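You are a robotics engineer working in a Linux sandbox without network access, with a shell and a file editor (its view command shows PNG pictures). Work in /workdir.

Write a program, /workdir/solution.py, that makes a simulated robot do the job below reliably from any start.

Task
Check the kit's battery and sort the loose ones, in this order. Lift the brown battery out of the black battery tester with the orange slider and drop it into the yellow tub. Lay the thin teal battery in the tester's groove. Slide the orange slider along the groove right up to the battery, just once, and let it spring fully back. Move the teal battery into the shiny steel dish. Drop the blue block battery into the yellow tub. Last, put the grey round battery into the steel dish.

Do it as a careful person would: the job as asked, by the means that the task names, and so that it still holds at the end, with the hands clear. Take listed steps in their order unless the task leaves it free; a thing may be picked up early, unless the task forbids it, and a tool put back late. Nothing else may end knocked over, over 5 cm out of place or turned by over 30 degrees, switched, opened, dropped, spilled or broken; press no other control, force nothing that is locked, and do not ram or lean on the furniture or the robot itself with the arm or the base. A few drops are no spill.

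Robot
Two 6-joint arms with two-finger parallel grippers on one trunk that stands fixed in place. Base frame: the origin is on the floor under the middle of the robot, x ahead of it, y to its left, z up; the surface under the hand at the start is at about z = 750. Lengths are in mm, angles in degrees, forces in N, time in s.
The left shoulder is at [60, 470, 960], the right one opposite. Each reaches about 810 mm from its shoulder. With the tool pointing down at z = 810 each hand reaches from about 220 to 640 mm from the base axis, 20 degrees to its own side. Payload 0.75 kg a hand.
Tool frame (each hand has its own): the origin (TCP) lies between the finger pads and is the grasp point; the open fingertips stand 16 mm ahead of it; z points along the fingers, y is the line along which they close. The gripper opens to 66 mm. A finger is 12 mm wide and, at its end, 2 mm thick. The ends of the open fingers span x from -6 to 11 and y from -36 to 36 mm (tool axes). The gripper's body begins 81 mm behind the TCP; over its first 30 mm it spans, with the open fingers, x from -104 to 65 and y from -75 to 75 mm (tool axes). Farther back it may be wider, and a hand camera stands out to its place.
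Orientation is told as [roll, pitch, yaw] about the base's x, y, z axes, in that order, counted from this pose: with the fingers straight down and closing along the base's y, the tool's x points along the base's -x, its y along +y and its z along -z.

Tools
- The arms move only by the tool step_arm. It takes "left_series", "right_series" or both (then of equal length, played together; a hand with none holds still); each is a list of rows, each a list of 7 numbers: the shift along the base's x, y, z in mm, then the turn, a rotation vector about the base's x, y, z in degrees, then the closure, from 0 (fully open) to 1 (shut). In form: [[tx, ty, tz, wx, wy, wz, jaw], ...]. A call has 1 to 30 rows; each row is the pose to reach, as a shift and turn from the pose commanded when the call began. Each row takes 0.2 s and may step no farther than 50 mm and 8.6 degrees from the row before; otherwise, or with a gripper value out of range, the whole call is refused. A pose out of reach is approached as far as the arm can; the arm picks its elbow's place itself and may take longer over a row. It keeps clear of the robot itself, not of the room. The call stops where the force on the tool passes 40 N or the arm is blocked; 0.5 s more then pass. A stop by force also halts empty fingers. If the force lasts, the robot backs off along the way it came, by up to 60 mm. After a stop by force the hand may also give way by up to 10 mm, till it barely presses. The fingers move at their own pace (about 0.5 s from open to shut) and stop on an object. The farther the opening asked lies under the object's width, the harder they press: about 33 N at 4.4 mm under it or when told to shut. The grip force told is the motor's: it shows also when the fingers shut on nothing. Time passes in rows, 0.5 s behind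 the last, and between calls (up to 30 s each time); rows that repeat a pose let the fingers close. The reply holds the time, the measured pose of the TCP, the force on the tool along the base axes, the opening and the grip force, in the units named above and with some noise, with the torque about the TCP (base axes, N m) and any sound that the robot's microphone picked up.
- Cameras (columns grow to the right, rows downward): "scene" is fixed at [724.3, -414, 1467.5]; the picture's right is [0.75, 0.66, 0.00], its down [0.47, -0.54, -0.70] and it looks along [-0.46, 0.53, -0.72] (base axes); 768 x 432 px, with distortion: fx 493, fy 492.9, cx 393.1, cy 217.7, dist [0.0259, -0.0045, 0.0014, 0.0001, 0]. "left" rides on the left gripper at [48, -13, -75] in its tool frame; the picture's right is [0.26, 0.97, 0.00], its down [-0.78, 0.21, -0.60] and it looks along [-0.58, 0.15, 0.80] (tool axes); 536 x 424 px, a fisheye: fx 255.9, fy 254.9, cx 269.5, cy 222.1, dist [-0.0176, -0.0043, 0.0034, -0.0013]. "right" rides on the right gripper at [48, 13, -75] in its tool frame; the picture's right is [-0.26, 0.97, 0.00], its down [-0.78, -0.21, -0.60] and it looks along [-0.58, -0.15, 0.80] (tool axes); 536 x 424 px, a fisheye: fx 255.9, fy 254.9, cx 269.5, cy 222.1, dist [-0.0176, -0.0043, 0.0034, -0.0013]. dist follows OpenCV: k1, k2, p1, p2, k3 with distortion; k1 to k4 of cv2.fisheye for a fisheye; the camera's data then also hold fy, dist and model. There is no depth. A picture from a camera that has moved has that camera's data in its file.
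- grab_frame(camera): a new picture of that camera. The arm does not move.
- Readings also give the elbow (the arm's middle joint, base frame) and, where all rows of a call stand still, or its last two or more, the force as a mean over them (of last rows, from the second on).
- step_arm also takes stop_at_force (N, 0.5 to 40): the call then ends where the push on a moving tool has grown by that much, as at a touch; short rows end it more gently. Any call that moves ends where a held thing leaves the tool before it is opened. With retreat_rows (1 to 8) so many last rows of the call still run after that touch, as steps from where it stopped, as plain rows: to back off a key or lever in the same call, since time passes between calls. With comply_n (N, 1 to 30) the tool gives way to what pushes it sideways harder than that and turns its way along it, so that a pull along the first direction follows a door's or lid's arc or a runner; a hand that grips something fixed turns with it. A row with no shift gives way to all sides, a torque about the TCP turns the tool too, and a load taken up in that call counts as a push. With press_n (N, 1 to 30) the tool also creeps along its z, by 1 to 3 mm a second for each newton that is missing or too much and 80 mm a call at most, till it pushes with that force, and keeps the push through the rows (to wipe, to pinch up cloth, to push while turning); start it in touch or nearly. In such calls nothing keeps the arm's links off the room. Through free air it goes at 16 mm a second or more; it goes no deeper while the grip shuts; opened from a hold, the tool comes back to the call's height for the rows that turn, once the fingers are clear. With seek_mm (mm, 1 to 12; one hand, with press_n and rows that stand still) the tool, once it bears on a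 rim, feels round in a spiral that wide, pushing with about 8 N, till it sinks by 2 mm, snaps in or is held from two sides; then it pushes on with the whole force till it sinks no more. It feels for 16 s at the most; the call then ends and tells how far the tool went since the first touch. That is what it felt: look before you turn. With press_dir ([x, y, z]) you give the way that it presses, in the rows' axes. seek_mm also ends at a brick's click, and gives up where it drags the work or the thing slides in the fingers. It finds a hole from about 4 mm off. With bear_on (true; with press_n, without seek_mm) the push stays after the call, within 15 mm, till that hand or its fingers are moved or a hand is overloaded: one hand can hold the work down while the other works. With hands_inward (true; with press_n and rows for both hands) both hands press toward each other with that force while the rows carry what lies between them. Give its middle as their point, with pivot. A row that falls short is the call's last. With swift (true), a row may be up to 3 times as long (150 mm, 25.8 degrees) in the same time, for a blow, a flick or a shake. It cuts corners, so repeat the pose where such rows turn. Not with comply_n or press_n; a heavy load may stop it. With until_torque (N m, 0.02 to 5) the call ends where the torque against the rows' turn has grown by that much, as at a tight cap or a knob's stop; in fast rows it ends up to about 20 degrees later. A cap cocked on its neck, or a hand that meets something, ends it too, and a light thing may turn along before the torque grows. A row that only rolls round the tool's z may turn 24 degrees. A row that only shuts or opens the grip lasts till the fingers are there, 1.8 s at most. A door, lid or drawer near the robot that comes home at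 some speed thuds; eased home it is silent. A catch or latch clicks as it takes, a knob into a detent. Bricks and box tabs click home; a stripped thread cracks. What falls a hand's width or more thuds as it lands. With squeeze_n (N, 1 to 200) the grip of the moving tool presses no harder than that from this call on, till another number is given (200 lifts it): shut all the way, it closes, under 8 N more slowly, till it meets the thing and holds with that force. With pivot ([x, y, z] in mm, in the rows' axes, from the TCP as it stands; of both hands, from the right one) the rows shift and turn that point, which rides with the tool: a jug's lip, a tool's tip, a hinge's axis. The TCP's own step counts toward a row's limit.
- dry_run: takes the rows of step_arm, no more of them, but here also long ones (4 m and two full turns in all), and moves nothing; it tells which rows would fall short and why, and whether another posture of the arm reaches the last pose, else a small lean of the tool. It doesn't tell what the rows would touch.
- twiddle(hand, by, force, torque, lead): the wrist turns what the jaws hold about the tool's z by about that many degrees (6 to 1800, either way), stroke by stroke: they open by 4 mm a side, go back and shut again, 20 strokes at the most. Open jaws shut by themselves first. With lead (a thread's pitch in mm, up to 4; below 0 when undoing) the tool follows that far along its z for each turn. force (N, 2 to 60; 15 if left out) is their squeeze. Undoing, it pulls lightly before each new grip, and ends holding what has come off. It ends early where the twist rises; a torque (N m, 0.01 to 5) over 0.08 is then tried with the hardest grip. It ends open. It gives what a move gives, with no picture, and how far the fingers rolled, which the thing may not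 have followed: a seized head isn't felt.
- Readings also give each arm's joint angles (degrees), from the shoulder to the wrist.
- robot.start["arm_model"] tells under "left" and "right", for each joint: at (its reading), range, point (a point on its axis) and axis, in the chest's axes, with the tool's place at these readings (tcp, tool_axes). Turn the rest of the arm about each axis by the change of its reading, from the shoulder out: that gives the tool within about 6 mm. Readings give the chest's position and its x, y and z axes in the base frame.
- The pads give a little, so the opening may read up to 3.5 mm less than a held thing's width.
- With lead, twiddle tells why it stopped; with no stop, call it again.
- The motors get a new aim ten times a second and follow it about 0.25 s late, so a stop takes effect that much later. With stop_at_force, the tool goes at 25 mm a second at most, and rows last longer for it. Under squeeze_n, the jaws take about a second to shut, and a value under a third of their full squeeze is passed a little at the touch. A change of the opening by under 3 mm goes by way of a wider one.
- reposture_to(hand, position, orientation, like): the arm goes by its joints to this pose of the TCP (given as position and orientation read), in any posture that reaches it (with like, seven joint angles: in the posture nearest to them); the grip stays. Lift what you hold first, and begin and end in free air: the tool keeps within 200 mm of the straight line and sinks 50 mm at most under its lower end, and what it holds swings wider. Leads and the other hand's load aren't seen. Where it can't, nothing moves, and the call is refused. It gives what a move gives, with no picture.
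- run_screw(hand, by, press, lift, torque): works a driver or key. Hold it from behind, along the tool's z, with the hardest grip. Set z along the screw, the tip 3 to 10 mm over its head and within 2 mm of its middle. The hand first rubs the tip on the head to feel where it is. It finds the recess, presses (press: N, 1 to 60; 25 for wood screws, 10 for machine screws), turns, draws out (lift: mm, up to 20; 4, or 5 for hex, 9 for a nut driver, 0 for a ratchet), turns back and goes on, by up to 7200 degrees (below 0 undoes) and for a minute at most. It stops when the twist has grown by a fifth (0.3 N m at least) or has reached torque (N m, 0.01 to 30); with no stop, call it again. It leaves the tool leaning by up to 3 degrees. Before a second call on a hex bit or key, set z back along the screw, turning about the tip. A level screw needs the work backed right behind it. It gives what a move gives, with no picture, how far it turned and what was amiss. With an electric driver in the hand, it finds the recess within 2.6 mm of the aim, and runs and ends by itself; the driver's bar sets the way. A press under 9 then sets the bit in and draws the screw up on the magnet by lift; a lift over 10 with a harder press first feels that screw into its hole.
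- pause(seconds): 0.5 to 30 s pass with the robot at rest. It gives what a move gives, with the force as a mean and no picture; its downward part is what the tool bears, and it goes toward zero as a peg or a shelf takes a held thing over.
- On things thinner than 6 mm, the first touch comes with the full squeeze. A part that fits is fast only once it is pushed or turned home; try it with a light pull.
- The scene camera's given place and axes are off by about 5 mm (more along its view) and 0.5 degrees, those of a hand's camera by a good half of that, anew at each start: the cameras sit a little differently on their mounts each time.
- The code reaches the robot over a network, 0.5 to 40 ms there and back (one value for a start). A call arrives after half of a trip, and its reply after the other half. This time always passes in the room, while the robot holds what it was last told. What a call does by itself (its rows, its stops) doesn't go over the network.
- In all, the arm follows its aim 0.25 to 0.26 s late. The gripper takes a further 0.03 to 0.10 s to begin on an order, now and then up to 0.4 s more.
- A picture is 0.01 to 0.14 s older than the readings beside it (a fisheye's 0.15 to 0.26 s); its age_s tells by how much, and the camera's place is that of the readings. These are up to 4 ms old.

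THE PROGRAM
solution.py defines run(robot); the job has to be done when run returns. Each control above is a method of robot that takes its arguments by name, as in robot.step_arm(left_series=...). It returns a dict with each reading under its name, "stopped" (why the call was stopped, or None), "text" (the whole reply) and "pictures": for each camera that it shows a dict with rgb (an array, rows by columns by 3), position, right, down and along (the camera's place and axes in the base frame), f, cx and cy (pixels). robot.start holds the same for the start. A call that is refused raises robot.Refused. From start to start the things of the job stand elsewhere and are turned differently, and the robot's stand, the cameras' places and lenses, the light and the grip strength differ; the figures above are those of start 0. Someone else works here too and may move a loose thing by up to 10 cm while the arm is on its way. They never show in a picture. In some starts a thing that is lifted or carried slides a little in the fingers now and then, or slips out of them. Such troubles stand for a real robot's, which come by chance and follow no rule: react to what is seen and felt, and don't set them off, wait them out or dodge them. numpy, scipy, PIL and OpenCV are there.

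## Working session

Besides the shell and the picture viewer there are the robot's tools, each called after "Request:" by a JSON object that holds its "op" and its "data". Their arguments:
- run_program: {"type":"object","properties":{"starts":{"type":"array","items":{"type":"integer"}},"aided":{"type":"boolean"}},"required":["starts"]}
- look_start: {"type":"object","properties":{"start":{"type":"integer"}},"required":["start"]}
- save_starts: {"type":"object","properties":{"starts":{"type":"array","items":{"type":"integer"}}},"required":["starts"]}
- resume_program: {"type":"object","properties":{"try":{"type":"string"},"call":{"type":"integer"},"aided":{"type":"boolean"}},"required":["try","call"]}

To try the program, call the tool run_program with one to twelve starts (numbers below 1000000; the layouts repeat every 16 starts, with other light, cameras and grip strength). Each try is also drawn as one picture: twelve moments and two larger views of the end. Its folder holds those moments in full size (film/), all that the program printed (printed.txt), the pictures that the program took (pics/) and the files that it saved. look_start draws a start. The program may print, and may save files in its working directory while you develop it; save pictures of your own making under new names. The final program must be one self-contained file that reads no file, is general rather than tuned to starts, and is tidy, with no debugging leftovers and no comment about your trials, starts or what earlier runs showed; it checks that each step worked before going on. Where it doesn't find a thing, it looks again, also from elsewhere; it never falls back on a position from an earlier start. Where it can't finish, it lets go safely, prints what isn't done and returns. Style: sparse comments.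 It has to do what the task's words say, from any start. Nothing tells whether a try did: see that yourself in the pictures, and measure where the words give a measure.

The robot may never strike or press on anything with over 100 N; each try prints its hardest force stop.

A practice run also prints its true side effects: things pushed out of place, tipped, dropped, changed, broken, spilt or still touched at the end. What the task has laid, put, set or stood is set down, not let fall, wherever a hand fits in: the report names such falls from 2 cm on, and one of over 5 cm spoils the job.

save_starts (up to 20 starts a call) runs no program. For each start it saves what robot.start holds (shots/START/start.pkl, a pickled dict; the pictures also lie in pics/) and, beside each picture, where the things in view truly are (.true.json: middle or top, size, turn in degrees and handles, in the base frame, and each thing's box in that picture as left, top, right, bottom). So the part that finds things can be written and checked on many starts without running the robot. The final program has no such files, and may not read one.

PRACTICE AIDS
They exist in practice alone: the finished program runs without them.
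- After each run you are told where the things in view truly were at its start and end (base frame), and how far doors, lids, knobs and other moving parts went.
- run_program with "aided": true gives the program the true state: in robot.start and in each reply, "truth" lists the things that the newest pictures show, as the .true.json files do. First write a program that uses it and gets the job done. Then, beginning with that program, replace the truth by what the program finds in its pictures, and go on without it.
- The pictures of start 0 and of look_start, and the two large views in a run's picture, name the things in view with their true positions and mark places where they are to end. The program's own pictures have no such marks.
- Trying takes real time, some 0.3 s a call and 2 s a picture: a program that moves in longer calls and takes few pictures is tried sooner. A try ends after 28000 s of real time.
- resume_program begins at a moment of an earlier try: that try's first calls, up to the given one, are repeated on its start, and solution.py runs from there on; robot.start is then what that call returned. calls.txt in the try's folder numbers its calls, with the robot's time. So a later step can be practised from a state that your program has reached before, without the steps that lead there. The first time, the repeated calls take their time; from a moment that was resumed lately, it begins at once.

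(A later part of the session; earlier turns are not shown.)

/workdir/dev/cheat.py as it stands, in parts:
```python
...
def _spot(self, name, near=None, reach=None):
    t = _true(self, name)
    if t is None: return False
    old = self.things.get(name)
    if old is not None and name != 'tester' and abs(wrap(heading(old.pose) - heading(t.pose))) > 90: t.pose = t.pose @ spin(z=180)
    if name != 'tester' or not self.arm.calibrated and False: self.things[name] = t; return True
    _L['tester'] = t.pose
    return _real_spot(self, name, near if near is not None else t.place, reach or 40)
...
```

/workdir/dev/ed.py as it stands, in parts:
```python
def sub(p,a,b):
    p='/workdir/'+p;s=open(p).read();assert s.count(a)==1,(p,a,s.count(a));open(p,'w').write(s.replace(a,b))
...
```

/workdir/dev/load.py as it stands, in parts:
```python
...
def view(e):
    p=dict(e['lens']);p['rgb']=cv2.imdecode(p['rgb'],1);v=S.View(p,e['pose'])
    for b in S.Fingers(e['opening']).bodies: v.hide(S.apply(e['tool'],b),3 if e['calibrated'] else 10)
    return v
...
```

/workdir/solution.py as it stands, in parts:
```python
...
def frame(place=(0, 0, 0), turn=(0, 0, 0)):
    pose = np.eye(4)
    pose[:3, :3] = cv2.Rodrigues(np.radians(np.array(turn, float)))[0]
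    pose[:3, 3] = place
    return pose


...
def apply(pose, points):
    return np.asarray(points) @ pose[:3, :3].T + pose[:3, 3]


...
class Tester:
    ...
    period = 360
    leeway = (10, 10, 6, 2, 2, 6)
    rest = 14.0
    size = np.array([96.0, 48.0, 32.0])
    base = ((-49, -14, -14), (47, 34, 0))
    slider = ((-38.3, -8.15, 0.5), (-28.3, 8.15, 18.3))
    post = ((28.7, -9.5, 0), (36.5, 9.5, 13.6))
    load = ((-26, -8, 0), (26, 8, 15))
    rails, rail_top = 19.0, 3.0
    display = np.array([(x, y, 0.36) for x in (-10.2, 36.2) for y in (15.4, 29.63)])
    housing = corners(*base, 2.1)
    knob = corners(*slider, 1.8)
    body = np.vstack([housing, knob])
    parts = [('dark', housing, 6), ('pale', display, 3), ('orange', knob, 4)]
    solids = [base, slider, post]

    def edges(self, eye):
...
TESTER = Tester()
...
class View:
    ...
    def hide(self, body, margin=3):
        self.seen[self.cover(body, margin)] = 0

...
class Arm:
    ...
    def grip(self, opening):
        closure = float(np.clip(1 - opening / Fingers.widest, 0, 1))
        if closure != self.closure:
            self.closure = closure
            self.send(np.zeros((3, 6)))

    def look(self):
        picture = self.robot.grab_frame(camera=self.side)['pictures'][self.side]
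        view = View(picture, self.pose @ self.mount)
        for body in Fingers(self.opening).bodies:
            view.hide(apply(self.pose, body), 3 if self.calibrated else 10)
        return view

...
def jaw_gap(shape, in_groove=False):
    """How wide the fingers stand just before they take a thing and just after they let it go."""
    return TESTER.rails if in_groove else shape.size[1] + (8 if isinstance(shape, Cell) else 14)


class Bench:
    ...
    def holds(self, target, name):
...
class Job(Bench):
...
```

```bash
cd /workdir && cat src/e_bench.py src/f_job.py
```

```text
# ------------------------------------------------------------------- bench

def cheapest(options, extra):
    """The option (cost, ...) whose cost is least once the extra is added."""
    best = (np.inf,)
    for cost, *option in sorted(options, key=lambda option: option[0]):
        if cost >= best[0]:
            break
        total = cost + extra(*option)
        if total < best[0]:
            best = (total, *option)
    return best


def in_hand(tool, thing):
    """The thing as a load, in the tool's frame; a cell's turn about its axis is left out."""
    pose = inverse(tool) @ thing.pose
    if isinstance(thing.shape, Cell):
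        pose[:3, 1] = unit(np.cross(-UP, pose[:3, 0]))
        pose[:3, 2] = np.cross(pose[:3, 0], pose[:3, 1])
    return Thing(thing.shape, pose)


def jaw_gap(shape, in_groove=False):
    """How wide the fingers stand just before they take a thing and just after they let it go."""
    return TESTER.rails if in_groove else shape.size[1] + (8 if isinstance(shape, Cell) else 14)


class Bench:
    """What is known about the things on the bench, and where a hand fits among them."""

    def __init__(self):
        self.things = {}
        self.view = None

    def floor_under(self, point):
        if 'tester' in self.things:
            x, y, _ = self.things['tester'].local(point)
            if box_distance(np.array([(x, y, -1)]), *TESTER.base)[0] < 0:
                return BENCH + TESTER.rest
        return BENCH

    def holds(self, target, name):
        thing, holder = self.things[name], self.things[target]
        if target == 'tester':
            x, y, z = holder.local(thing.place)
            askew = abs(wrap(heading(thing.pose) - heading(holder.pose), 180))
            return abs(x) < 30 - thing.shape.size[0] / 2 and abs(y) < 4.5 and askew < 10
        ends = holder.local(apply(thing.pose, thing.shape.body))
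        return bool(np.all(np.abs(ends[:, :2]) < holder.shape.size[:2] / 2 + 1.5))

    def spot(self, name, near, reach):
        """Looks for a thing in the newest view, near a point, and notes where it is."""
        view, found = self.view, []
        floors = [BENCH] + [BENCH + TESTER.rest] * ('battery' in name)
        for shape, floor in itertools.product(SHAPES[name], floors):
            for guess in view.candidates(shape, near, reach, floor)[:3]:
                if guess.score < 0.15 or self.is_elsewhere(name, guess, floor):
                    continue
                fit = view.refine(shape, guess.pose, shape.leeway)
                found.append(Thing(shape, fit.pose, guess.score * fit.score))
        best = max(found, key=lambda thing: thing.score, default=None)
        if best is None or best.score < 0.25:
            return False
        self.things[name] = Thing(best.shape, level(best.pose), best.score)
        return True

    def is_elsewhere(self, name, guess, floor):
        if 'battery' not in name:
            return False
        in_tub = 'tub' in self.things and np.abs(self.things['tub'].local(guess.place)[:2]).max() < 45
        return in_tub or self.floor_under(guess.place) != floor

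    def track(self, name):
        """Checks in the newest view that a thing is still where it was, and notes that more exactly."""
        thing = self.things[name]
        guess = self.view.match(thing.shape, thing.place, 12, [heading(thing.pose)])
        fit = self.view.refine(thing.shape, guess.pose, thing.shape.leeway)
        if guess.score < 0.12 or fit.score < 0.55:
            return False
        thing.pose = level(fit.pose)
        return True

    def crowding(self, points, floor, but):
        """The cost of passing near other things with these points."""
        room = np.inf
        for name, thing in self.things.items():
            if name != but and np.hypot(*(thing.place - points[0])[:2]) < 220:
                local = thing.local(points)
                room = min([room] + [box_distance(local, low, high).min() for low, high in thing.shape.solids
                                     if thing.place[2] + high[2] > floor + 2])
        return np.inf if room < 1.5 else (max(0, 9 - room) / 3) ** 2

    def hand_crowding(self, tool, opening, floor, but):
        points = apply(tool, np.vstack([Fingers(opening).skin, Fingers.palm]))
        if points[-len(Fingers.palm):, 2].min() < BENCH + 35:
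            return np.inf
        return self.crowding(points, floor, but)

    def litter(self, points, seen):
        """The share of these points at which the newest view shows something besides the bench."""
        pixels = self.view.project(points)[None]
        return float(np.mean(pick_out(self.view.clutter, pixels) * pick_out(seen, pixels)))

    def grasps(self, arm, name, leans):
        """For each lean along the thing, the best (cost, pose of the tool) to take it with."""
        thing = self.things[name]
        in_groove, on_bench = self.holds('tester', name), self.floor_under(thing.place) == BENCH
        shape, opening = thing.shape, jaw_gap(thing.shape, in_groove)
        floor = thing.place[2] - shape.rest + TESTER.rail_top * in_groove
        tips = np.array([(x, s * (opening / 2 + 2.9), 16.5) for x in (-2.2, 7.4) for s in (-1, 1)])
        landing = np.array([(x, s * (opening / 2 + y), 12) for x in range(-6, 13, 2)
                            for y in range(-1, 8, 2) for s in (-1, 1)])
        seen = self.view.seen * ~self.view.cover(apply(thing.pose, shape.body), 3)
        offsets = (0, -5, 5, -10, 10) if isinstance(shape, Cell) else (0,)

        def extra(pose):
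            spots = np.c_[apply(pose, landing)[:, :2], np.full(len(landing), floor + 4)]
            return self.hand_crowding(pose, opening, floor, name) + 40 * on_bench * self.litter(spots, seen)

        for lean in leans:
            options = []
            for turn, offset, roll in itertools.product((0, 180), offsets, (0, -7, 7, -14, 14)):
                pose = (thing.pose @ shift(x=offset) @ spin(z=turn) @ spin(x=roll) @ spin(y=lean)
                        @ FINGERS_DOWN @ shift(*(7.5 * UP - Fingers.tip)))
                pose = pose @ shift(z=max(0, floor - apply(pose, tips)[:, 2].min()) / pose[2, 2])
                turning = abs(arm.solve(pose)[5] - arm.angles[5]) / 180
                options.append((arm.effort(pose) + (offset / 8) ** 2 + (roll / 9) ** 2 + turning, pose))
            yield cheapest(options, extra)

    def resting_places(self, shape, target):
        """(cost, pose) of the ways in which a thing may lie at its target."""
        if target == 'tester':
            for x, turn in itertools.product((0, -3, 3), (0, 180)):
                yield abs(x) / 6, self.things[target].pose @ frame((x, 0, shape.rest), (0, 0, turn))
        elif target == 'dish':
            dish = self.things[target]
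            for x, y, turn in itertools.product(range(-30, 31, 10), range(-20, 21, 10), range(0, 360, 30)):
                pose = frame((x, y, DISH.floor + shape.rest), (0, 0, turn))
                if np.all(np.abs(apply(pose, shape.body)[:, :2]) < DISH.size[:2] / 2 - 8):
                    in_the_way = ramp(abs(pose[:2, 1] @ (x, y)), 18, 0)
                    yield 2 * in_the_way, dish.pose @ pose
        else:
            patch = np.array([(x, y, 0) for x in range(-40, 41, 8) for y in range(-40, 41, 8)])
            for x, y in itertools.product(range(240, 560, 20), range(-240, 241, 20)):
                spots = patch + (x, y, BENCH + 2)
                cost = self.crowding(spots, BENCH, None) + 60 * self.litter(spots, self.view.seen)
                cost += (np.hypot(x - 60, abs(y) + 470) / 600) ** 12 if target == 'relay' else 0
                for turn in (90, 270) * bool(np.isfinite(cost)):
                    yield cost, frame((x, y, BENCH + shape.rest), (0, 0, turn))

    def set_down(self, arm, name, load, target):
        """The best (cost, pose of the tool) to let go of a load at."""
        options = []
        if target == 'tub':
            tub = self.things[target]
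            for depth, lean, turn in itertools.product((20, 5, -10, -25), range(0, 51, 10), range(-90, 91, 30)):
                point = tub.place + (TUB.size[2] / 2 - depth) * UP
                pose = arm.stance(point, lean, 0, turn) @ shift(*-load.place)
                options.append((arm.effort(pose) + (20 - depth) / 15, pose))
        else:
            rolls = (0, -10, 10, -20, 20) if isinstance(load.shape, Cell) else (0,)
            for (cost, rest), roll in itertools.product(self.resting_places(load.shape, target), rolls):
                pose = rest @ spin(x=roll) @ inverse(load.pose)
                options.append((arm.effort(pose) + cost + (roll / (5 if target == 'tester' else 14)) ** 2, pose))
        floor = BENCH + TESTER.rest * (target == 'tester')

        def extra(pose):
            turning = abs(arm.solve(pose)[5] - arm.angles[5]) / 180
            return (self.hand_crowding(pose, jaw_gap(load.shape), floor, name) + turning
                    + self.crowding(apply(pose @ load.pose, load.shape.skin), floor, name))

        return cheapest(options, extra)


# --------------------------------------------------------------------- job

class Job(Bench):
    def __init__(self, robot):
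        super().__init__()
        self.robot = robot
        self.arms = [Arm(robot, side) for side in ('right', 'left')]
        self.scene = None

    def park(self, arm):
        rest = arm.stance(arm.shoulder + (240, 0, 70))
        if arm.distance_to(rest) > 40:
            arm.travel(rest, 30)

    def use(self, arm):
        for other in self.arms:
            if other is not arm:
                self.park(other)
        self.arm = arm

    def look_from(self, pose):
        self.arm.travel(pose)
        if not self.arm.load:
            self.arm.grip(Fingers.widest)
        self.view = self.arm.look()

    def likely_places(self, name):
        """Where the thing was, then what the fixed camera suggests, then all over the bench."""
        if name in self.things:
            yield self.things[name].place
            self.scene = None
        if self.scene is None:
            for arm in self.arms:
                self.park(arm)
            picture = self.robot.grab_frame(camera='scene')['pictures']['scene']
            self.scene = View(picture, camera_pose(picture))
        hints = [hint for shape in SHAPES[name] for hint in self.scene.candidates(shape, np.mean(WORK_AREA, 1), 490)]
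        tried = []
        for hint in sorted(hints, key=lambda hint: -hint.score):
            if len(tried) < 3 and hint.score > 0.12 and all(gap(hint.pose, pose) > 70 for pose in tried):
                tried.append(hint.pose)
                yield hint.place
        for y, x in itertools.product((70, -70, 210, -210, 350, -350, 470), (420, 560, 280)):
            yield np.array([x, y, BENCH])

    def find(self, name, arm=None):
        for place in self.likely_places(name):
            self.use(arm or min(self.arms, key=lambda other: np.linalg.norm(place - other.shoulder)
                                - 150 * (other is self.arm)))
            vantage = self.arm.vantage(place, 110)
            if vantage is not None:
                self.look_from(vantage)
                if self.spot(name, place, 130):
                    return
        raise Trouble(f'the {name} cannot be found')

    def calibrate(self, arm):
        """Learns the camera's mount from the fingers, and the joints' offsets from views of the tester."""
        for _ in range(3):
            self.find('tester', arm)
            known, sights, mounts = self.things['tester'].pose, [], []
            for lean, side, turn in ((30, 0, 0), (5, -15, -35), (5, 15, 35), (0, 0, 0)):
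                self.look_from(arm.vantage(self.things['tester'].place, 90, lean, side, turn))
                mounts.append(arm.sight_fingers(self.view))
                if self.spot('tester', self.things['tester'].place, 60):
                    fit = self.view.refine(TESTER, self.things['tester'].pose, (10, 10, 12, 5, 5, 6), (9, 6, 4, 2, 2))
                    if fit.score > 0.8:
                        sights.append((arm.angles, inverse(self.view.pose) @ fit.pose))
            places = [mount[:3, 3] for score, mount in mounts if score > 0.8]
            if places and len(sights) >= 3:
                arm.mount[:3, 3] = np.median(places, 0)
                self.things['tester'].pose = arm.fit_offsets(sights, known)
                if arm.calibrated:
                    return
        raise Trouble(f'the {arm.side} hand cannot be calibrated')

    def hover(self, name, plan):
        """Brings a hand over the pose that the plan gives, till a look from there bears the plan out."""
        arm, pose = plan()
        for _ in range(8):
            self.use(arm)
            self.look_from(arm.high_above(pose))
            if name in SHAPES and not (self.track(name) or self.spot(name, pose[:3, 3], 130)):
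                self.find(name)
            for other, thing in self.things.items():
                if other != name and gap(thing.pose, pose) < 110:
                    self.track(other) or self.spot(other, thing.place, 110)
            arm, pose = plan()
            if arm is self.arm and arm.distance_to(arm.high_above(pose)) < 40:
                arm.travel(arm.high_above(pose))
                return pose
        raise Trouble(f'the hand does not come to rest over the {name}')

    def close_in(self, name, pose):
        """Sinks to just above a pose that goes with a thing, and corrects it by a last look."""
        for _ in range(3):
            self.arm.aim(self.arm.above(pose, 55))
            self.arm.aim(self.arm.above(pose, 32), 8)
            before, self.view = self.things[name].pose, self.arm.look()
            if not self.track(name):
                break
            pose = self.things[name].pose @ inverse(before) @ pose
            if gap(pose, self.arm.pose) < 4:
                return pose
        self.arm.rise()
        return None

    def plan_pick(self, name, target):
        """The arm and grasp that also serve at the target, or else for handing the thing over."""
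        thing = self.things[name]
        options = [(grasp[0] + 1.5 * (arm is not self.arm), arm, grasp[1]) for arm in self.arms
                   for grasp in self.grasps(arm, name, (0, -10, 10, -20, 20, -28, 28)) if np.isfinite(grasp[0])]
        for goal in (target, 'relay'):
            cost, *plan = cheapest(options, lambda arm, pose: self.set_down(arm, name, in_hand(pose, thing), goal)[0])
            if plan:
                return plan
        raise Trouble(f'no hand can take the {name}')

    def pick(self, name, target):
        pose = self.hover(name, lambda: self.plan_pick(name, target))
        arm, shape = self.arm, self.things[name].shape
        opening = jaw_gap(shape, self.holds('tester', name))
        arm.grip(opening)
        pose = self.close_in(name, pose)
        if pose is None:
            return False
        if shape.rest > 10:
            arm.aim(pose, 6)
        landed = arm.distance_to(pose) < 8 if shape.rest > 10 else arm.touch_down(pose) < 5
        if landed:
            arm.grip(0)
        if landed and -4 < arm.opening - shape.size[1] < 2.5:
            arm.load = in_hand(pose, self.things.pop(name))
        else:
            arm.grip(opening)
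        arm.rise()
        return arm.load is not None

    def check_load(self):
        """Sees how a cell lies between the fingers now."""
        load, tool = self.arm.load, self.arm.pose
        if isinstance(load.shape, Cell):
            fit = self.view.refine(load.shape, tool @ load.pose, (8, 1, 2, 0.1, 6, 1), (20, 12, 6, 3, 2))
            if fit.score > 0.6:
                self.arm.load = in_hand(tool, fit)

    def put(self, name, target):
        """Takes the load to the target, or to where the other hand can take over."""
        arm = self.arm
        goal = target

        def plan():
            nonlocal goal
            if arm is self.arm:
                self.check_load()
            for goal in (target, 'relay', 'bench'):
                cost, *found = self.set_down(arm, name, arm.load, goal)
                if found:
                    return arm, found[0]
            raise Trouble(f'there is no room for the {name}')

        for _ in range(4):
            self.view = arm.look()
            plan()
            pose = self.hover(goal, plan)
            if goal in ('tester', 'dish'):
                pose = self.close_in(goal, pose)
            if goal == 'tub':
                arm.aim(pose, 8)
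            if pose is not None and (arm.distance_to(pose) < 14 if goal == 'tub' else arm.touch_down(pose) < 7):
                break
            arm.rise()
        else:
            raise Trouble(f'the {name} cannot be set down')
        self.things[name] = Thing(arm.load.shape, level(arm.pose @ arm.load.pose))
        arm.load = None
        arm.grip(jaw_gap(self.things[name].shape, goal == 'tester'))
        arm.rise()
        self.look_from(arm.pose)
        return goal == target

    def is_done(self, name, target):
        if target == 'tub':
            del self.things[name]
            return True
        if not self.spot(name, self.things[name].place, 60):
            self.find(name)
        return self.track(target) and self.holds(target, name)

    def bring(self, name, target):
        for _ in range(8):
            try:
                if name not in self.things:
                    self.find(name)
                if self.pick(name, target) and self.put(name, target) and self.is_done(name, target):
                    return
            except Slipped:
                self.things[name] = Thing(SHAPES[name][0], frame(np.r_[self.arm.pose[:2, 3], BENCH]))
                self.find(name)
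        raise Trouble(f'the {name} does not get to the {target}')

    def prepare(self):
        for arm in self.arms:
            self.calibrate(arm)
        for name in ('block battery', 'dish', 'tub'):
            self.find(name)

    def plan_push(self):
        """The arm, and the pose of its shut fingers just behind the slider."""
        tester, options = self.things['tester'], []
        fingers = Fingers(0).skin
        for arm, turn, lean, roll in itertools.product(self.arms, (0, 180), range(-20, 31, 10), (0, -8, 8)):
            pose = spin(x=roll) @ spin(y=-lean) @ spin(z=turn) @ FINGERS_DOWN @ shift(*-Fingers.tip)
            points = apply(pose, fingers)
            lift = 7 - points[:, 2].min()
            front = points[points[:, 2] + lift < TESTER.slider[1][2] + 3, 0].max()
            pose = tester.pose @ shift(TESTER.slider[0][0] - 5 - front, 0, lift) @ pose
            ahead = tester.pose @ shift(x=24) @ inverse(tester.pose) @ pose
            cost = max(arm.effort(pose), arm.effort(ahead)) + (roll / 6) ** 2 + ((lean - 10) / 15) ** 2
            options.append((cost + 6 * (turn == 0), arm, pose))
        cost, *plan = cheapest(options, lambda arm, pose: self.hand_crowding(pose, 0, BENCH, 'tester'))
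        if not plan:
            raise Trouble('no hand can get behind the slider')
        return plan

    def push_slider(self):
        pose = self.hover('tester', self.plan_push)
        arm = self.arm
        arm.grip(0)
        pose = self.close_in('tester', pose)
        arm.aim(arm.above(pose, 14), 6)
        arm.aim(pose, 4)
        way = np.r_[self.things['tester'].pose[:3, 0], 0, 0, 0]
        for travel in (6, 10, 14, 18, 22, 26):
            arm.aim(moved(pose, travel * way), 2)
            self.view = arm.look()
            _say('push', travel, difference(arm.pose, pose), _L['force'], [(t.get('now'), t['centre']) for t in _L['truth']['list'] if t['name'] in ('tester slider', 'battery tester')])
        arm.aim(pose, 4)
        arm.rise()
        self.look_from(arm.pose)

    def withdraw(self):
        for arm in self.arms:
            self.park(arm)


def run(robot):
    job = Job(robot)
    steps = [
        ('find the tester, the tub and the dish', job.prepare),
        ('drop the brown battery into the tub', lambda: job.bring('brown battery', 'tub')),
        ('lay the teal battery in the groove', lambda: job.bring('teal battery', 'tester')),
        ('push the slider up to the battery', job.push_slider),
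        ('move the teal battery into the dish', lambda: job.bring('teal battery', 'dish')),
        ('drop the block battery into the tub', lambda: job.bring('block battery', 'tub')),
        ('put the grey battery into the dish', lambda: job.bring('grey battery', 'dish')),
    ]
    try:
        while steps:
            steps[0][1]()
            steps.pop(0)
    except (Trouble, robot.Refused) as reason:
        print(f'Stopped: {reason}. Not done: ' + '; '.join(text for text, _ in steps) + '.')
    job.withdraw()
```

```bash
cd /workdir && cat dev/harness.py dev/cheat.py dev/ed.py dev/load.py dev/build.sh; ls runs
```

```text
# ==== development harness
import pickle as _pk, time as _tm, traceback as _tb
np.set_printoptions(precision=1, suppress=True, linewidth=200)
_L = dict(views=[], moves=[], n=0, t=0.0, truth={}, depth=0)
_SHORT = {'tester groove': 'tester', 'spent battery tub': 'tub', 'steel parts dish': 'dish', 'block battery': 'block battery',
          'rechargeable battery': 'grey battery', 'tester slider': 'slider'}
_F = open('trace.txt', 'w') if __name__ != '__main__' else None
def _say(*a): print('%6.1f #%-3d' % (_L['t'], _L['n']) + ' ' * _L['depth'], *a, file=_F, flush=True)
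def _fmt(x):
    if isinstance(x, np.ndarray) and x.shape == (4, 4): return '<%s %s>' % (x[:3, 3], Rotation.from_matrix((x @ FINGERS_DOWN if x[2, 2] < 0 else x)[:3, :3]).as_euler('zyx', degrees=True).round())
    if isinstance(x, Arm): return x.side
    if isinstance(x, Thing): return _fmt(x.pose) + '%.2f' % x.score
    if isinstance(x, (list, tuple)): return '(' + ' '.join(map(_fmt, x)) + ')'
    if isinstance(x, float): return '%.2f' % x
    return '' if callable(x) else str(x)
def _trace(cls, name, enter=False, after=None):
    f = getattr(cls, name, None)
    if f is None: return
    def g(self, *a, **k):
        if enter: _say('>', name, *map(_fmt, a)); _L['depth'] += 1
        t0 = _tm.process_time()
        try: r = f(self, *a, **k)
        finally: _L['depth'] -= enter
        _say('<' if enter else ' ', name, *(() if enter else map(_fmt, a[:1])), '=', _fmt(r), after(self, a, r) if after else '', '' if enter else '[%.1fs]' % (_tm.process_time() - t0))
        return r
    setattr(cls, name, g)
def _thing(self, a, r):
    t = self.things.get(a[0])
    if not r or t is None: return ''
    c = [x for x in _L['truth'].get('list', []) if 'centre' in x or 'top' in x]
    c = [x for x in c if _SHORT.get(x['name'], 'cell') == (a[0] if a[0] in _SHORT.values() else 'cell') and (a[0] in _SHORT.values() or x['name'].endswith('-a battery'))]
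    if not c: return _fmt(t)
    x = min(c, key=lambda x: np.linalg.norm(np.array(x.get('centre', x.get('top'))) - t.place))
    return _fmt(t) + ' err %s %.0f' % (t.place - x.get('centre', x.get('top')), wrap(heading(t.pose) - x['yaw'], 90))
for _n in ('calibrate', 'find', 'pick', 'put', 'bring', 'push_slider', 'is_done', 'withdraw'): _trace(Job, _n, True)
for _n in ('spot', 'track'): _trace(Job, _n, after=_thing)
for _n in ('plan_pick', 'plan_push', 'hover', 'close_in', 'slider_travel', 'seen_in_tub'): _trace(Job, _n)
_trace(Job, 'check_load', after=lambda s, a, r: _fmt(s.arm.load.pose[:3, 3]) + ' %.0f' % np.degrees(np.arcsin(s.arm.load.pose[2, 0])))
_trace(Arm, 'touch_down', after=lambda s, a, r: str(difference(s.pose, a[0])))
_grip = Arm.grip
def _grip2(self, o):
    _grip(self, o)
    if o == 0: _say('  shut', self.opening)
Arm.grip = _grip2
_fo = Arm.fit_offsets
def _fo2(self, sights, guess):
    r = _fo(self, sights, guess)
    d = np.array([difference(self.forward(q + self.offsets) @ self.mount @ s, r) for q, s in sights])
    _say('offsets', self.calibrated, self.offsets, 'mount', self.mount[:3, 3], 'res', np.abs(d).max(0), _fmt(r)); return r
Arm.fit_offsets = _fo2
_look = Arm.look
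def _look2(self):
    v = _look(self); p = dict(v.lens); p['rgb'] = cv2.imencode('.png', p['rgb'])[1]
    _L['views'].append(dict(n=_L['n'], lens=p, pose=v.pose, tool=self.pose, side=self.side, opening=self.opening, angles=self.angles, calibrated=self.calibrated,
                            load=self.load and (self.load.shape.colour, self.load.pose), truth=_L['truth'].get('list'),
                            things={k: (SHAPES[k].index(t.shape), t.pose) for k, t in _L['job'].things.items()}))
    return v
Arm.look = _look2
_follow = Arm.follow
def _follow2(self, path, pressing=False):
    a0, want = self.angles, path[-1]
    _follow(self, path, pressing)
    _L['moves'].append((_L['n'], self.side, a0, want - self.offsets, self.angles, self.lead, difference(self.pose, self.forward(want)), len(path), _L['force']))
Arm.follow = _follow2
_init = Job.__init__
def _init2(self, robot): _init(self, robot); _L['job'] = self
Job.__init__ = _init2
class _Robot:
    def __init__(self, r): self.r, self.start, self.Refused = r, r.start, r.Refused
    def __getattr__(self, name):
        def call(**k):
            r = getattr(self.r, name)(**k); _L['n'] += 1; _L['t'] = r.get('time_s', _L['t'])
            if name == 'grab_frame': _L['truth']['list'] = r.get('truth') or []
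            if name == 'step_arm': _L['force'] = r[[x for x in k if x.endswith('_series')][0][:-7] + '_ft_force']
            if r.get('stopped'): _say('STOPPED', r['stopped'], _L['force'])
            for line in r['text'].splitlines():
                if name != 'grab_frame' and not line.startswith(('time_s', 'left', 'right', 'chest', 'stopped')): _say('TEXT', line[:200])
            return r
        return call
_run = run
def run(robot):
    try: _run(_Robot(robot))
    except Exception: _tb.print_exc(file=__import__('sys').stdout)
    _say('end'); _pk.dump({k: _L[k] for k in ('views', 'moves')}, open('log.pkl', 'wb'))


# ==== truth in place of vision
_CELL = {}
def _true(job, name):
    for x in _L['truth'].get('list', []):
        k = _SHORT.get(x['name']); p = np.array(x.get('centre', x.get('top', (0, 0, 0))), float)
        if x['name'].endswith('-a battery') and not ('tub' in job.things and np.abs(job.things['tub'].local(p)[:2]).max() < 45):
            k = 'brown battery' if x['name'].startswith('double') else 'teal battery'
        if k == name:
            shape = SHAPES[name][0]
            yaw = x['yaw'] + 180 * (name == 'tester')
            if name == 'block battery': p[2] -= 1
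            return Thing(shape, frame(p, (0, 0, yaw)))
def _spot(self, name, near=None, reach=None):
    t = _true(self, name)
    if t is None: return False
    old = self.things.get(name)
    if old is not None and name != 'tester' and abs(wrap(heading(old.pose) - heading(t.pose))) > 90: t.pose = t.pose @ spin(z=180)
    if name != 'tester' or not self.arm.calibrated and False: self.things[name] = t; return True
    _L['tester'] = t.pose
    return _real_spot(self, name, near if near is not None else t.place, reach or 40)
_real_spot = Bench.spot
Job.spot = Job.track = _spot
_ls = least_squares
def least_squares(f, x0):
    return _ls(lambda x: np.r_[f(x), (x[6:8] - _L['tester'][:2, 3]) / 0.3, (x[8] - heading(_L['tester'])) / 0.2], x0)
def sub(p,a,b):
    p='/workdir/'+p;s=open(p).read();assert s.count(a)==1,(p,a,s.count(a));open(p,'w').write(s.replace(a,b))
def between(p,a,b,new):
    p='/workdir/'+p;s=open(p).read();i=s.index(a);j=s.index(b,i) if b else len(s);open(p,'w').write(s[:i]+new+s[j:])
A,B,C,D,E,F,H='src/a_geometry.py','src/b_shapes.py','src/c_vision.py','src/d_arm.py','src/e_bench.py','src/f_job.py','dev/harness.py'
import glob,sys,types
sys.path.insert(0,'/workdir/dev')
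S=types.ModuleType('S')
for f in sorted(glob.glob('/workdir/src/*.py')): exec(compile(open(f).read(),f,'exec'),S.__dict__)
from common import np,cv2,pickle,json,truth,start,zoom,plot,Rot
NAMES={'tester':'tester','tub':'tub','dish':'dish','teal':'teal battery','grey':'grey battery','block':'block battery','brown':'brown battery'}
def log(run):
    return pickle.load(open(glob.glob(f'/workdir/runs/{run}*/log.pkl')[0],'rb'))
def view(e):
    p=dict(e['lens']);p['rgb']=cv2.imdecode(p['rgb'],1);v=S.View(p,e['pose'])
    for b in S.Fingers(e['opening']).bodies: v.hide(S.apply(e['tool'],b),3 if e['calibrated'] else 10)
    return v
def bgr(v): return v.lens['rgb'][:,:,::-1].copy()
def draw(im,v,shape,pose,c=(0,255,0),k=1,o=(0,0)):
    eye=S.apply(S.inverse(pose),v.pose[:3,3])
    for _,pts,_,_ in shape.edges(eye):
        for u in (v.project(S.apply(pose,pts))-o+.5)*k: cv2.circle(im,(int(u[0]),int(u[1])),int(k>1.5),c,-1)
def crop(v,point,size=160,k=2.,im=None):
    u=v.project(np.array(point,float)[None])[0];o=np.int32(u-size/2)
    src=bgr(v) if im is None else im
    M=np.float32([[k,0,-o[0]*k+(k-1)/2],[0,k,-o[1]*k+(k-1)/2]])
    return cv2.warpAffine(src,M,(int(size*k),)*2,flags=cv2.INTER_CUBIC),o
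def sheet(ims,cols=4,path='/tmp/a.png'):
    ims=[i if i.ndim==3 else cv2.cvtColor(i,cv2.COLOR_GRAY2BGR) for i in ims]
    while len(ims)%cols: ims.append(ims[0]*0)
    cv2.imwrite(path,np.vstack([np.hstack(ims[i:i+cols]) for i in range(0,len(ims),cols)]))
def label(im,t): cv2.putText(im,str(t),(3,14),0,.45,(0,0,255),1,cv2.LINE_AA);return im
#!/bin/sh
cd /workdir
cat src/*.py > solution.py
[ "$1" = final ] || cat dev/harness.py >> solution.py
python3 -c "import ast;ast.parse(open('solution.py').read())" && wc -l solution.py
002_start0
003_start0
003_start2
003_start5
006_start0
007_start0
007_start30
007_start46
008_start30
008_start46
```

View /workdir/start0/pics/000_scene.png

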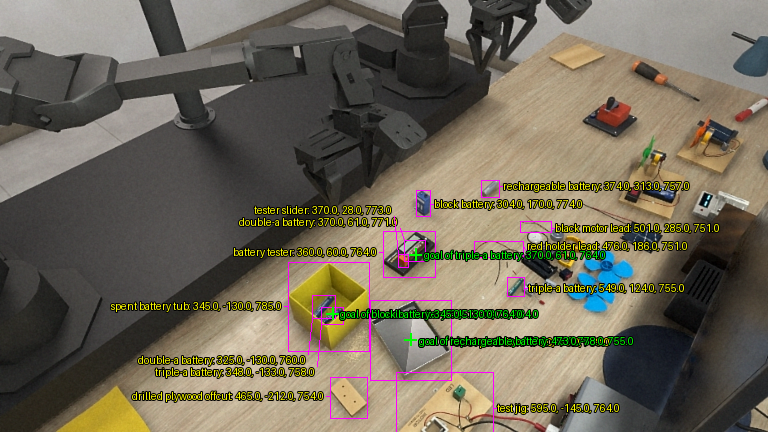

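```bash
cd /workdir && cat runs/008_start46/trace.txt | cut -c1-200 | tail -60; ls runs/008_start46; cat dev/common.py | head -60; cat shots/0/pics/*scene*.true.json | python3 -c "
import json,sys
d=json.load(sys.stdin)
for x in (d if isinstance(d,list) else d.get('things',d)): print(x)"
```

```text
  66.3 #28  < find = None  
  66.3 #28  > find dish
  69.8 #30  < find = None  
  69.8 #30  > find tub
  76.9 #33  < find = None  
  76.9 #33  > bring brown battery tub
  76.9 #33   > find brown battery
  82.6 #36   < find = None  
  82.6 #36   > pick brown battery tub
  82.6 #36      plan_pick brown battery = (left <[370.  108.4 783.3] [-90.   0.  -0.]>)  [0.4s]
  92.1 #39      plan_pick brown battery = (left <[370.  108.4 783.3] [-90.   0.  -0.]>)  [0.4s]
  92.1 #39      hover brown battery = <[370.  108.4 783.3] [-90.   0.  -0.]>  [1.8s]
  97.4 #43      close_in brown battery = <[370.  108.4 783.3] [-90.   0.  -0.]>  [0.1s]
 100.9 #45      touch_down <[370.  108.4 783.3] [-90.   0.  -0.]> = 3.83 [ 4.  -3.1  3.8 -0.6 -0.3  0.3] [0.0s]
 102.3 #46      shut 12.9
 105.7 #48   < pick = True  
 105.7 #48   > put brown battery tub
 105.7 #49      check_load = None [ 0.7  0.1 13.4] -2 [0.0s]
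 105.7 #49      check_load = None [ 0.5  0.  13.7] -2 [0.0s]
 108.5 #51      check_load = None [ 0.5  0.  13.7] -2 [0.0s]
 108.5 #51      hover tub = <[343.  -76.3 813. ] [-64.  -9. -18.]>  [0.2s]
 115.1 #56   < put = True  
 115.1 #56   > is_done brown battery tub
 115.1 #56   < is_done = True  
 115.1 #56  < bring = None  
 115.1 #56  > bring teal battery tester
 115.1 #56   > find teal battery
 119.2 #58   < find = None  
 119.2 #58   > pick teal battery tester
 119.2 #58      plan_pick teal battery = (left <[547.5 166.4 767.6] [-90.  -7.  -0.]>)  [0.4s]
 122.7 #60      plan_pick teal battery = (left <[549.  163.5 767.3] [-90.   0. -10.]>)  [0.4s]
 124.5 #61      hover teal battery = <[549.  163.5 767.3] [-90.   0. -10.]>  [0.8s]
 128.9 #65      close_in teal battery = <[549.  163.5 767.3] [-90.   0. -10.]>  [0.1s]
 132.6 #67      touch_down <[549.  163.5 767.3] [-90.   0. -10.]> = 1.69 [ 0.3 -1.2  1.7 -0.2  0.   0.1] [0.0s]
 133.9 #68      shut 9.2
 137.8 #70   < pick = True  
 137.8 #70   > put teal battery tester
 137.8 #71      check_load = None [10.3  0.2 10.8] 8 [0.0s]
 137.8 #71      check_load = None [10.2  0.2 11. ] 7 [0.0s]
 140.4 #73      check_load = None [10.1  0.2 11.2] 7 [0.0s]
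 140.4 #73      hover tester = <[375.9  98.8 781.2] [-89.  -0.  -7.]>  [1.2s]
 147.5 #78      close_in tester = None  [0.1s]
 147.5 #79      check_load = None [10.   0.3 11.4] 7 [0.0s]
 147.5 #79      check_load = None [10.   0.3 11.4] 7 [0.0s]
 147.5 #80      check_load = None [10.   0.3 11.3] 7 [0.0s]
 147.5 #80      hover tester = <[376.   98.6 781.6] [-89.  -0.  -7.]>  [1.1s]
 154.7 #85      close_in tester = None  [0.1s]
 154.7 #86      check_load = None [ 9.9  0.3 11.6] 7 [0.0s]
 154.7 #86      check_load = None [ 9.9  0.3 11.6] 7 [0.0s]
 154.7 #87      check_load = None [ 9.8  0.3 11.7] 7 [0.0s]
 154.7 #87      hover tester = <[376.1  98.7 782.3] [-88.  -0.  -7.]>  [1.1s]
 161.9 #92      close_in tester = None  [0.1s]
 161.9 #93      check_load = None [ 9.9  0.3 11.5] 7 [0.0s]
 161.9 #93      check_load = None [ 9.9  0.3 11.6] 7 [0.0s]
 161.9 #94      check_load = None [10.   0.2 11.3] 7 [0.0s]
 161.9 #94      hover tester = <[376.1  98.5 781.6] [-89.  -0.  -7.]>  [1.1s]
 168.9 #99      close_in tester = None  [0.1s]
 168.9 #99  > withdraw
 173.5 #100 < withdraw = None  
 173.5 #100 end
calls.txt
film
film.png
log.pkl
pics
printed.txt
solution.py
trace.txt
import numpy as np, cv2, pickle, glob, json
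from scipy.spatial.transform import Rotation as Rot
R0=np.diag([-1.,1,-1])
def ori(rpy): return Rot.from_euler('xyz',rpy,degrees=True).as_matrix()@R0
def camR(p): 
    R=np.array([p['right'],p['down'],p['along']],float).T
    u,_,vt=np.linalg.svd(R); return u@vt
def projc(p,X):
    X=np.atleast_2d(X); d=p['dist']
    if p['model']=='fisheye':
        r=np.hypot(X[:,0],X[:,1])+1e-12; t=np.arctan2(r,X[:,2]); t2=t*t
        s=t*(1+t2*(d[0]+t2*(d[1]+t2*(d[2]+t2*d[3]))))/r
        x,y=X[:,0]*s,X[:,1]*s
    else:
        a,b=X[:,0]/X[:,2],X[:,1]/X[:,2]; r2=a*a+b*b
        k=1+r2*(d[0]+r2*(d[1]+r2*d[4]))
        x=a*k+2*d[2]*a*b+d[3]*(r2+2*a*a); y=b*k+d[2]*(r2+2*b*b)+2*d[3]*a*b
    return np.c_[p['f']*x+p['cx'],p['fy']*y+p['cy']]
def proj(p,X,R=None,c=None):
    R=camR(p) if R is None else R; c=p['position'] if c is None else c
    return projc(p,(np.atleast_2d(X)-c)@R)
def rayc(p,uv):
    uv=np.atleast_2d(uv).astype(float); d=p['dist']
    x=(uv[:,0]-p['cx'])/p['f']; y=(uv[:,1]-p['cy'])/p['fy']
    if p['model']=='fisheye':
        r=np.hypot(x,y)+1e-12; t=r.copy()
        for _ in range(8):
            t2=t*t; t=r/(1+t2*(d[0]+t2*(d[1]+t2*(d[2]+t2*d[3]))))
        return np.c_[x/r*np.sin(t),y/r*np.sin(t),np.cos(t)]
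    a,b=x.copy(),y.copy()
    for _ in range(8):
        r2=a*a+b*b;k=1+r2*(d[0]+r2*(d[1]+r2*d[4]))
        a,b=(x-2*d[2]*a*b-d[3]*(r2+2*a*a))/k,(y-d[2]*(r2+2*b*b)-2*d[3]*a*b)/k
    v=np.c_[a,b,np.ones_like(a)]; return v/np.linalg.norm(v,axis=1)[:,None]
def zoom(rgb,x0,y0,w,h,k,gamma=1.0,grid=10):
    im=rgb[y0:y0+h,x0:x0+w,::-1].astype(np.float32)/255
    im=(np.clip(cv2.resize(im,None,fx=k,fy=k,interpolation=cv2.INTER_CUBIC),0,1)**gamma*255).astype(np.uint8).copy()
    if grid:
        for x in range(-(-x0//grid)*grid,x0+w,grid):
            X=int((x-x0+.5)*k); cv2.line(im,(X,0),(X,6),(255,0,0),1)
            if x%(2*grid)==0: cv2.putText(im,str(x),(X-10,18),0,.35,(255,0,0),1)
        for y in range(-(-y0//grid)*grid,y0+h,grid):
            Y=int((y-y0+.5)*k); cv2.line(im,(0,Y),(6,Y),(255,0,0),1)
            if y%(2*grid)==0: cv2.putText(im,str(y),(8,Y+4),0,.35,(255,0,0),1)
    return im
class Kin:
    def __init__(s,st,h):
        m=st['arm_model'][h]; k=[0,1,3,4,5,6]
        C=np.array(st['chest axes']).T; c=np.array(st['chest position'])
        s.at=np.array(m['at'])[k]; s.rng=np.array(m['range'])[k]
        s.pt=np.array(m['point'])[k]@C.T+c; a=np.array(m['axis'])[k]@C.T; s.ax=a/np.linalg.norm(a,axis=1)[:,None]
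        s.tcp=C@np.array(m['tcp'])+c; u,_,vt=np.linalg.svd(C@np.array(m['tool_axes']).T); s.R=u@vt
    def fk(s,q,jac=False):
        R=np.eye(3);t=np.zeros(3);A=[];P=[]
        for i in range(6):
            A.append(R@s.ax[i]);P.append(R@s.pt[i]+t)
            Q=cv2.Rodrigues(s.ax[i]*np.radians(q[i]-s.at[i]))[0]
            t=t+R@(s.pt[i]-Q@s.pt[i]);R=R@Q
        p=R@s.tcp+t
        if not jac: return p,R@s.R
{'name': 'double-a battery', 'centre': [370.0, 61.0, 771.0], 'size': [50.0, 14.0, 14.0], 'yaw': -90.0, 'tilt': 0, 'foot_top_z': [764.0, 778.0], 'box': [404, 240, 425, 261]}
{'name': 'spent battery tub', 'centre': [345.0, -130.0, 785.0], 'size': [90.0, 90.0, 70.0], 'yaw': -90.0, 'tilt': 0, 'foot_top_z': [750.0, 820.0], 'box': [288, 262, 369, 351]}
{'name': 'triple-a battery', 'centre': [549.0, 124.0, 755.0], 'size': [44.0, 10.0, 10.0], 'yaw': -90.0, 'tilt': 8, 'foot_top_z': [749.0, 761.0], 'box': [507, 277, 524, 296]}
{'name': 'tester groove', 'top': [370.0, 61.0, 764.0], 'size': [57.0, 17.0], 'yaw': -90.0}
{'name': 'tester slider', 'centre': [370.0, 28.0, 773.0], 'handles': [[370.0, 23.0, 775.0]], 'moves': 'slides', 'axis': [0.0, 1.0, 0.0], 'now': -0.0, 'shut_open': [0.0, 14.0], 'box': [398, 254, 408, 267]}
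{'name': 'steel parts dish', 'centre': [473.0, -78.0, 758.0], 'size': [110.0, 85.0, 16.0], 'yaw': -20.0, 'tilt': 0, 'foot_top_z': [750.0, 766.0], 'box': [370, 300, 451, 380]}
{'name': 'block battery', 'centre': [304.0, 170.0, 774.0], 'size': [26.0, 18.0, 48.0], 'yaw': -7.0, 'tilt': 0, 'foot_top_z': [750.0, 798.0], 'box': [416, 190, 430, 216]}
{'name': 'rechargeable battery', 'centre': [374.0, 313.0, 757.0], 'size': [50.0, 14.0, 14.0], 'yaw': -90.0, 'tilt': 0, 'foot_top_z': [750.0, 764.0], 'box': [481, 180, 499, 197]}
{'name': 'triple-a battery', 'centre': [368.0, -124.0, 758.0], 'size': [44.0, 10.0, 10.0], 'yaw': -86.0, 'tilt': 8, 'foot_top_z': [752.0, 763.0]}
{'name': 'double-a battery', 'centre': [325.0, -130.0, 760.0], 'size': [50.0, 14.0, 14.0], 'yaw': -82.0, 'tilt': 0, 'foot_top_z': [752.0, 767.0], 'box': [312, 295, 335, 318]}
{'name': 'triple-a battery', 'centre': [348.0, -133.0, 758.0], 'size': [44.0, 10.0, 10.0], 'yaw': -99.0, 'tilt': 8, 'foot_top_z': [752.0, 763.0], 'box': [321, 307, 343, 324]}
{'name': 'battery tester', 'centre': [360.0, 60.0, 764.0], 'size': [96.0, 48.0, 28.0], 'yaw': -90.0, 'tilt': 0, 'foot_top_z': [750.0, 778.0], 'box': [383, 231, 435, 277]}
{'name': 'drilled plywood offcut', 'centre': [465.0, -212.0, 754.0], 'size': [54.0, 28.0, 8.0], 'yaw': -8.0, 'tilt': 0, 'foot_top_z': [750.0, 758.0], 'box': [330, 377, 367, 418]}
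{'name': 'red holder lead', 'centre': [476.0, 186.0, 751.0], 'corners': [[530.0, 202.0, 751.0], [530.0, 202.0, 751.0], [448.0, 175.0, 751.0], [447.0, 146.0, 751.0]], 'top_z': 751.0, 'box': [474, 241, 523, 257]}
{'name': 'test jig', 'centre': [595.0, -145.0, 764.0], 'size': [130.0, 70.0, 28.0], 'yaw': -94.0, 'tilt': 0, 'foot_top_z': [750.0, 778.0], 'box': [396, 372, 493, 440]}
{'name': 'black motor lead', 'centre': [501.0, 285.0, 751.0], 'corners': [[537.0, 287.0, 751.0], [537.0, 287.0, 751.0], [465.0, 276.0, 751.0], [465.0, 276.0, 751.0]], 'top_z': 752.0, 'box': [520, 221, 551, 232]}
```

```bash
cd /workdir && python3 - <<'E'
import sys; sys.path.insert(0,'dev')
from ed import *
sub(B,"rails, rail_top = 19.0, 3.0","ridge = 5.0")
sub(E,'''def jaw_gap(shape, in_groove=False):
    """How wide the fingers stand just before they take a thing and just after they let it go."""
    return TESTER.rails if in_groove else shape.size[1] + (8 if isinstance(shape, Cell) else 14)
''','''def jaw_gap(shape):
    """How wide the fingers stand just before they take a thing and just after they let it go."""
    return shape.size[1] + (8 if isinstance(shape, Cell) else 14)
''')
sub(E,"jaw_gap(thing.shape, in_groove)","jaw_gap(thing.shape)")
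sub(E,"TESTER.rail_top * in_groove","TESTER.ridge * in_groove")
sub(F,"opening = jaw_gap(shape, self.holds('tester', name))","opening = jaw_gap(shape)")
sub(F,"arm.grip(jaw_gap(self.things[name].shape, goal == 'tester'))","arm.grip(jaw_gap(self.things[name].shape))")
sub(E,"frame((x, 0, shape.rest), (0, 0, turn))","frame((x, 0, shape.rest + TESTER.ridge - 1), (0, 0, turn))")
sub(D,'''            view.hide(apply(self.pose, body), 3 if self.calibrated else 10)
''','''            view.hide(apply(self.pose, body), 3 if self.calibrated else 10)
''')
sub('dev/cheat.py',"Job.spot = Job.track = _spot","""Job.spot = _spot
_real_track = Job.track
Job.track = lambda self, name: _real_track(self, name) if name == 'tester' else _spot(self, name)""")
E
cat src/*.py dev/harness.py dev/cheat.py > solution.py
```

```text
(no output)
```

Request:
{"op": "run_program", "data": {"starts": [0,46], "aided": true}}

```text
start 0: the program ran to its end; ended at 366 s after 234 calls; force stops 0; side effects: none; picture: runs/009_start0/film.png
truly, at the start (base frame, mm): double-a battery middle [370.0, 61.0, 771.0], turned -90.0 degrees; spent battery tub middle [345.0, -130.0, 785.0], turned -90.0 degrees; triple-a battery middle [549.0, 124.0, 755.0], turned -90.0 degrees; tester groove top [370.0, 61.0, 764.0], turned -90.0 degrees; tester slider middle [370.0, 28.0, 773.0], slid to -0.0 (shut 0.0, open 14.0); steel parts dish middle [473.0, -78.0, 758.0], turned -20.0 degrees; block battery middle [304.0, 170.0, 774.0], turned -7.0 degrees; rechargeable battery middle [374.0, 313.0, 757.0], turned -90.0 degrees; triple-a battery middle [368.0, -124.0, 758.0], turned -86.0 degrees; double-a battery middle [325.0, -130.0, 760.0], turned -82.0 degrees; triple-a battery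 middle [348.0, -133.0, 758.0], turned -99.0 degrees; battery tester middle [360.0, 60.0, 764.0], turned -90.0 degrees; drilled plywood offcut middle [465.0, -212.0, 754.0], turned -8.0 degrees; red holder lead middle [476.0, 186.0, 751.0]; test jig middle [595.0, -145.0, 764.0], turned -94.0 degrees; black motor lead middle [501.0, 285.0, 751.0]
truly, at the end (base frame, mm): double-a battery middle [347.0, -128.0, 760.0], turned -91.0 degrees; spent battery tub middle [345.0, -130.0, 785.0], turned -90.0 degrees; triple-a battery middle [492.0, -83.0, 757.0], turned -111.0 degrees; tester groove top [379.0, 87.0, 764.0], turned -87.0 degrees; tester slider middle [381.0, 53.0, 773.0], slid to -0.0 (shut 0.0, open 14.0); steel parts dish middle [474.0, -77.0, 758.0], turned -20.0 degrees; block battery middle [324.0, -113.0, 768.0], turned -176.0 degrees; rechargeable battery middle [450.0, -69.0, 759.0], turned -49.0 degrees; microfibre cloth middle [292.0, -532.0, 753.0], its own corners [[189.0, -425.0, 753.0], [183.0, -629.0, 753.0], [389.0, -636.0, 753.0], [395.0, -431.0, 754.0]], 100% lying open; dynamo crank middle [457.0, 687.0, 818.0], turned to 0.0 degrees (shut 0.0, open 360.0); sponge middle [480.0, -460.0, 766.0]; propeller middle [589.0, 571.0, 810.0], turned -82.0 degrees; black motor lead middle [501.0, 285.0, 751.0]; hand dynamo middle [460.0, 720.0, 773.0], turned -95.0 degrees; fan switch middle [613.0, 477.0, 776.0], turned to -14.0 degrees (shut -14.0, open 14.0); black panel lead middle [586.0, 405.0, 751.0]
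truly, parts that move: tester slider slides from 0 (shut) to 14 (open) mm: -0 at the start, -0 to 6.5 on the way, -0 at the end; dynamo crank turns from 0 (shut) to 360 (open) degrees: 0 at the start, 0 to 0 on the way, 0 at the end; fan switch turns from -14 (shut) to 14 (open) degrees: -14 at the start, -14 to -14 on the way, -14 at the end; connector lever seven turns from 0 (shut) to 16 (open) degrees: -0 at the start, -0 to -0 on the way, -0 at the end; connector lever five turns from 0 (shut) to 16 (open) degrees: -0 at the start, -0 to -0 on the way, -0 at the end; connector lever eight turns from 0 (shut) to 16 (open) degrees: -0 at the start, -0 to -0 on the way, -0 at the end; holder second spring slides from 0 (shut) to 9 (open) mm: -0 at the start, -0 to -0 on the way, -0 at the end; connector lever six turns from 0 (shut) to 16 (open) degrees: -0 at the start, -0 to -0 on the way, -0 at the end

start 46: the program ran to its end; ended at 155 s after 83 calls; force stops 0; side effects: kit cell is still touched; picture: runs/009_start46/film.png
truly, at the start (base frame, mm): double-a battery middle [370.0, 111.0, 771.0], turned -90.0 degrees; spent battery tub middle [345.0, -80.0, 785.0], turned -90.0 degrees; triple-a battery middle [549.0, 174.0, 755.0], turned -90.0 degrees; tester groove top [370.0, 111.0, 764.0], turned -90.0 degrees; tester slider middle [370.0, 78.0, 773.0], slid to -0.0 (shut 0.0, open 14.0); steel parts dish middle [478.0, 49.0, 758.0], turned 71.0 degrees; block battery middle [257.0, 216.0, 774.0], turned -58.0 degrees; rechargeable battery middle [365.0, 352.0, 757.0], turned -76.0 degrees; double-a battery middle [325.0, -80.0, 760.0], turned -82.0 degrees; triple-a battery middle [368.0, -74.0, 758.0], turned -86.0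 degrees; triple-a battery middle [348.0, -83.0, 758.0], turned -99.0 degrees; battery tester middle [360.0, 110.0, 764.0], turned -90.0 degrees; drilled plywood offcut middle [465.0, -162.0, 754.0], turned -8.0 degrees; test jig middle [595.0, -95.0, 764.0], turned -94.0 degrees; sprung jaw middle [601.0, -124.0, 767.0], slid to -0.0 (shut 0.0, open 3.0); black test lead middle [655.0, -67.0, 776.0]
truly, at the end (base frame, mm): double-a battery middle [340.0, -72.0, 760.0], turned -96.0 degrees; spent battery tub middle [345.0, -80.0, 785.0], turned -90.0 degrees; tester groove top [395.0, 117.0, 764.0], turned -63.0 degrees; tester slider middle [410.0, 87.0, 773.0], slid to -0.0 (shut 0.0, open 14.0); steel parts dish middle [478.0, 49.0, 758.0], turned 71.0 degrees; block battery middle [257.0, 216.0, 774.0], turned -58.0 degrees; rechargeable battery middle [365.0, 352.0, 757.0], turned -76.0 degrees; microfibre cloth middle [292.0, -482.0, 753.0], its own corners [[189.0, -375.0, 753.0], [183.0, -579.0, 753.0], [389.0, -586.0, 753.0], [395.0, -381.0, 754.0]], 100% lying open; sponge middle [480.0, -410.0, 766.0]; red motor lead middle [502.0, 341.0, 751.0]; black motor lead middle [501.0, 335.0, 751.0]; large pulley middle [515.0, 306.0, 751.0], turned -103.0 degrees; drive belt middle [520.0, 306.0, 751.0]; round motor middle [546.0, 333.0, 756.0], turned -90.0 degrees; black panel lead middle [586.0, 455.0, 751.0]; red holder lead middle [476.0, 236.0, 751.0]
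truly, parts that move: tester slider slides from 0 (shut) to 14 (open) mm: -0 at the start, -0 to -0 on the way, -0 at the end; sprung jaw slides from 0 (shut) to 3 (open) mm: -0 at the start, -0 to -0 on the way, -0 at the end; dynamo crank turns from 0 (shut) to 360 (open) degrees: 0 at the start, 0 to 0 on the way, 0 at the end; connector lever seven turns from 0 (shut) to 16 (open) degrees: -0 at the start, -0 to -0 on the way, -0 at the end; connector lever five turns from 0 (shut) to 16 (open) degrees: -0 at the start, -0 to -0 on the way, -0 at the end; connector lever one turns from 0 (shut) to 16 (open) degrees: -0 at the start, -0 to -0 on the way, -0 at the end; holder first spring slides from 0 (shut) to 9 (open) mm: -0 at the start, -0 to -0 on the way, -0 at the end; connector lever eight turns from 0 (shut) to 16 (open) degrees: -0 at the start, -0 to -0 on the way, -0 at the end
Stopped: no hand can take the teal battery. Not done: lay the teal battery in the groove; push the slider up to the battery; move the teal battery into the dish; drop the block battery into the tub; put the grey battery into the dish.
```

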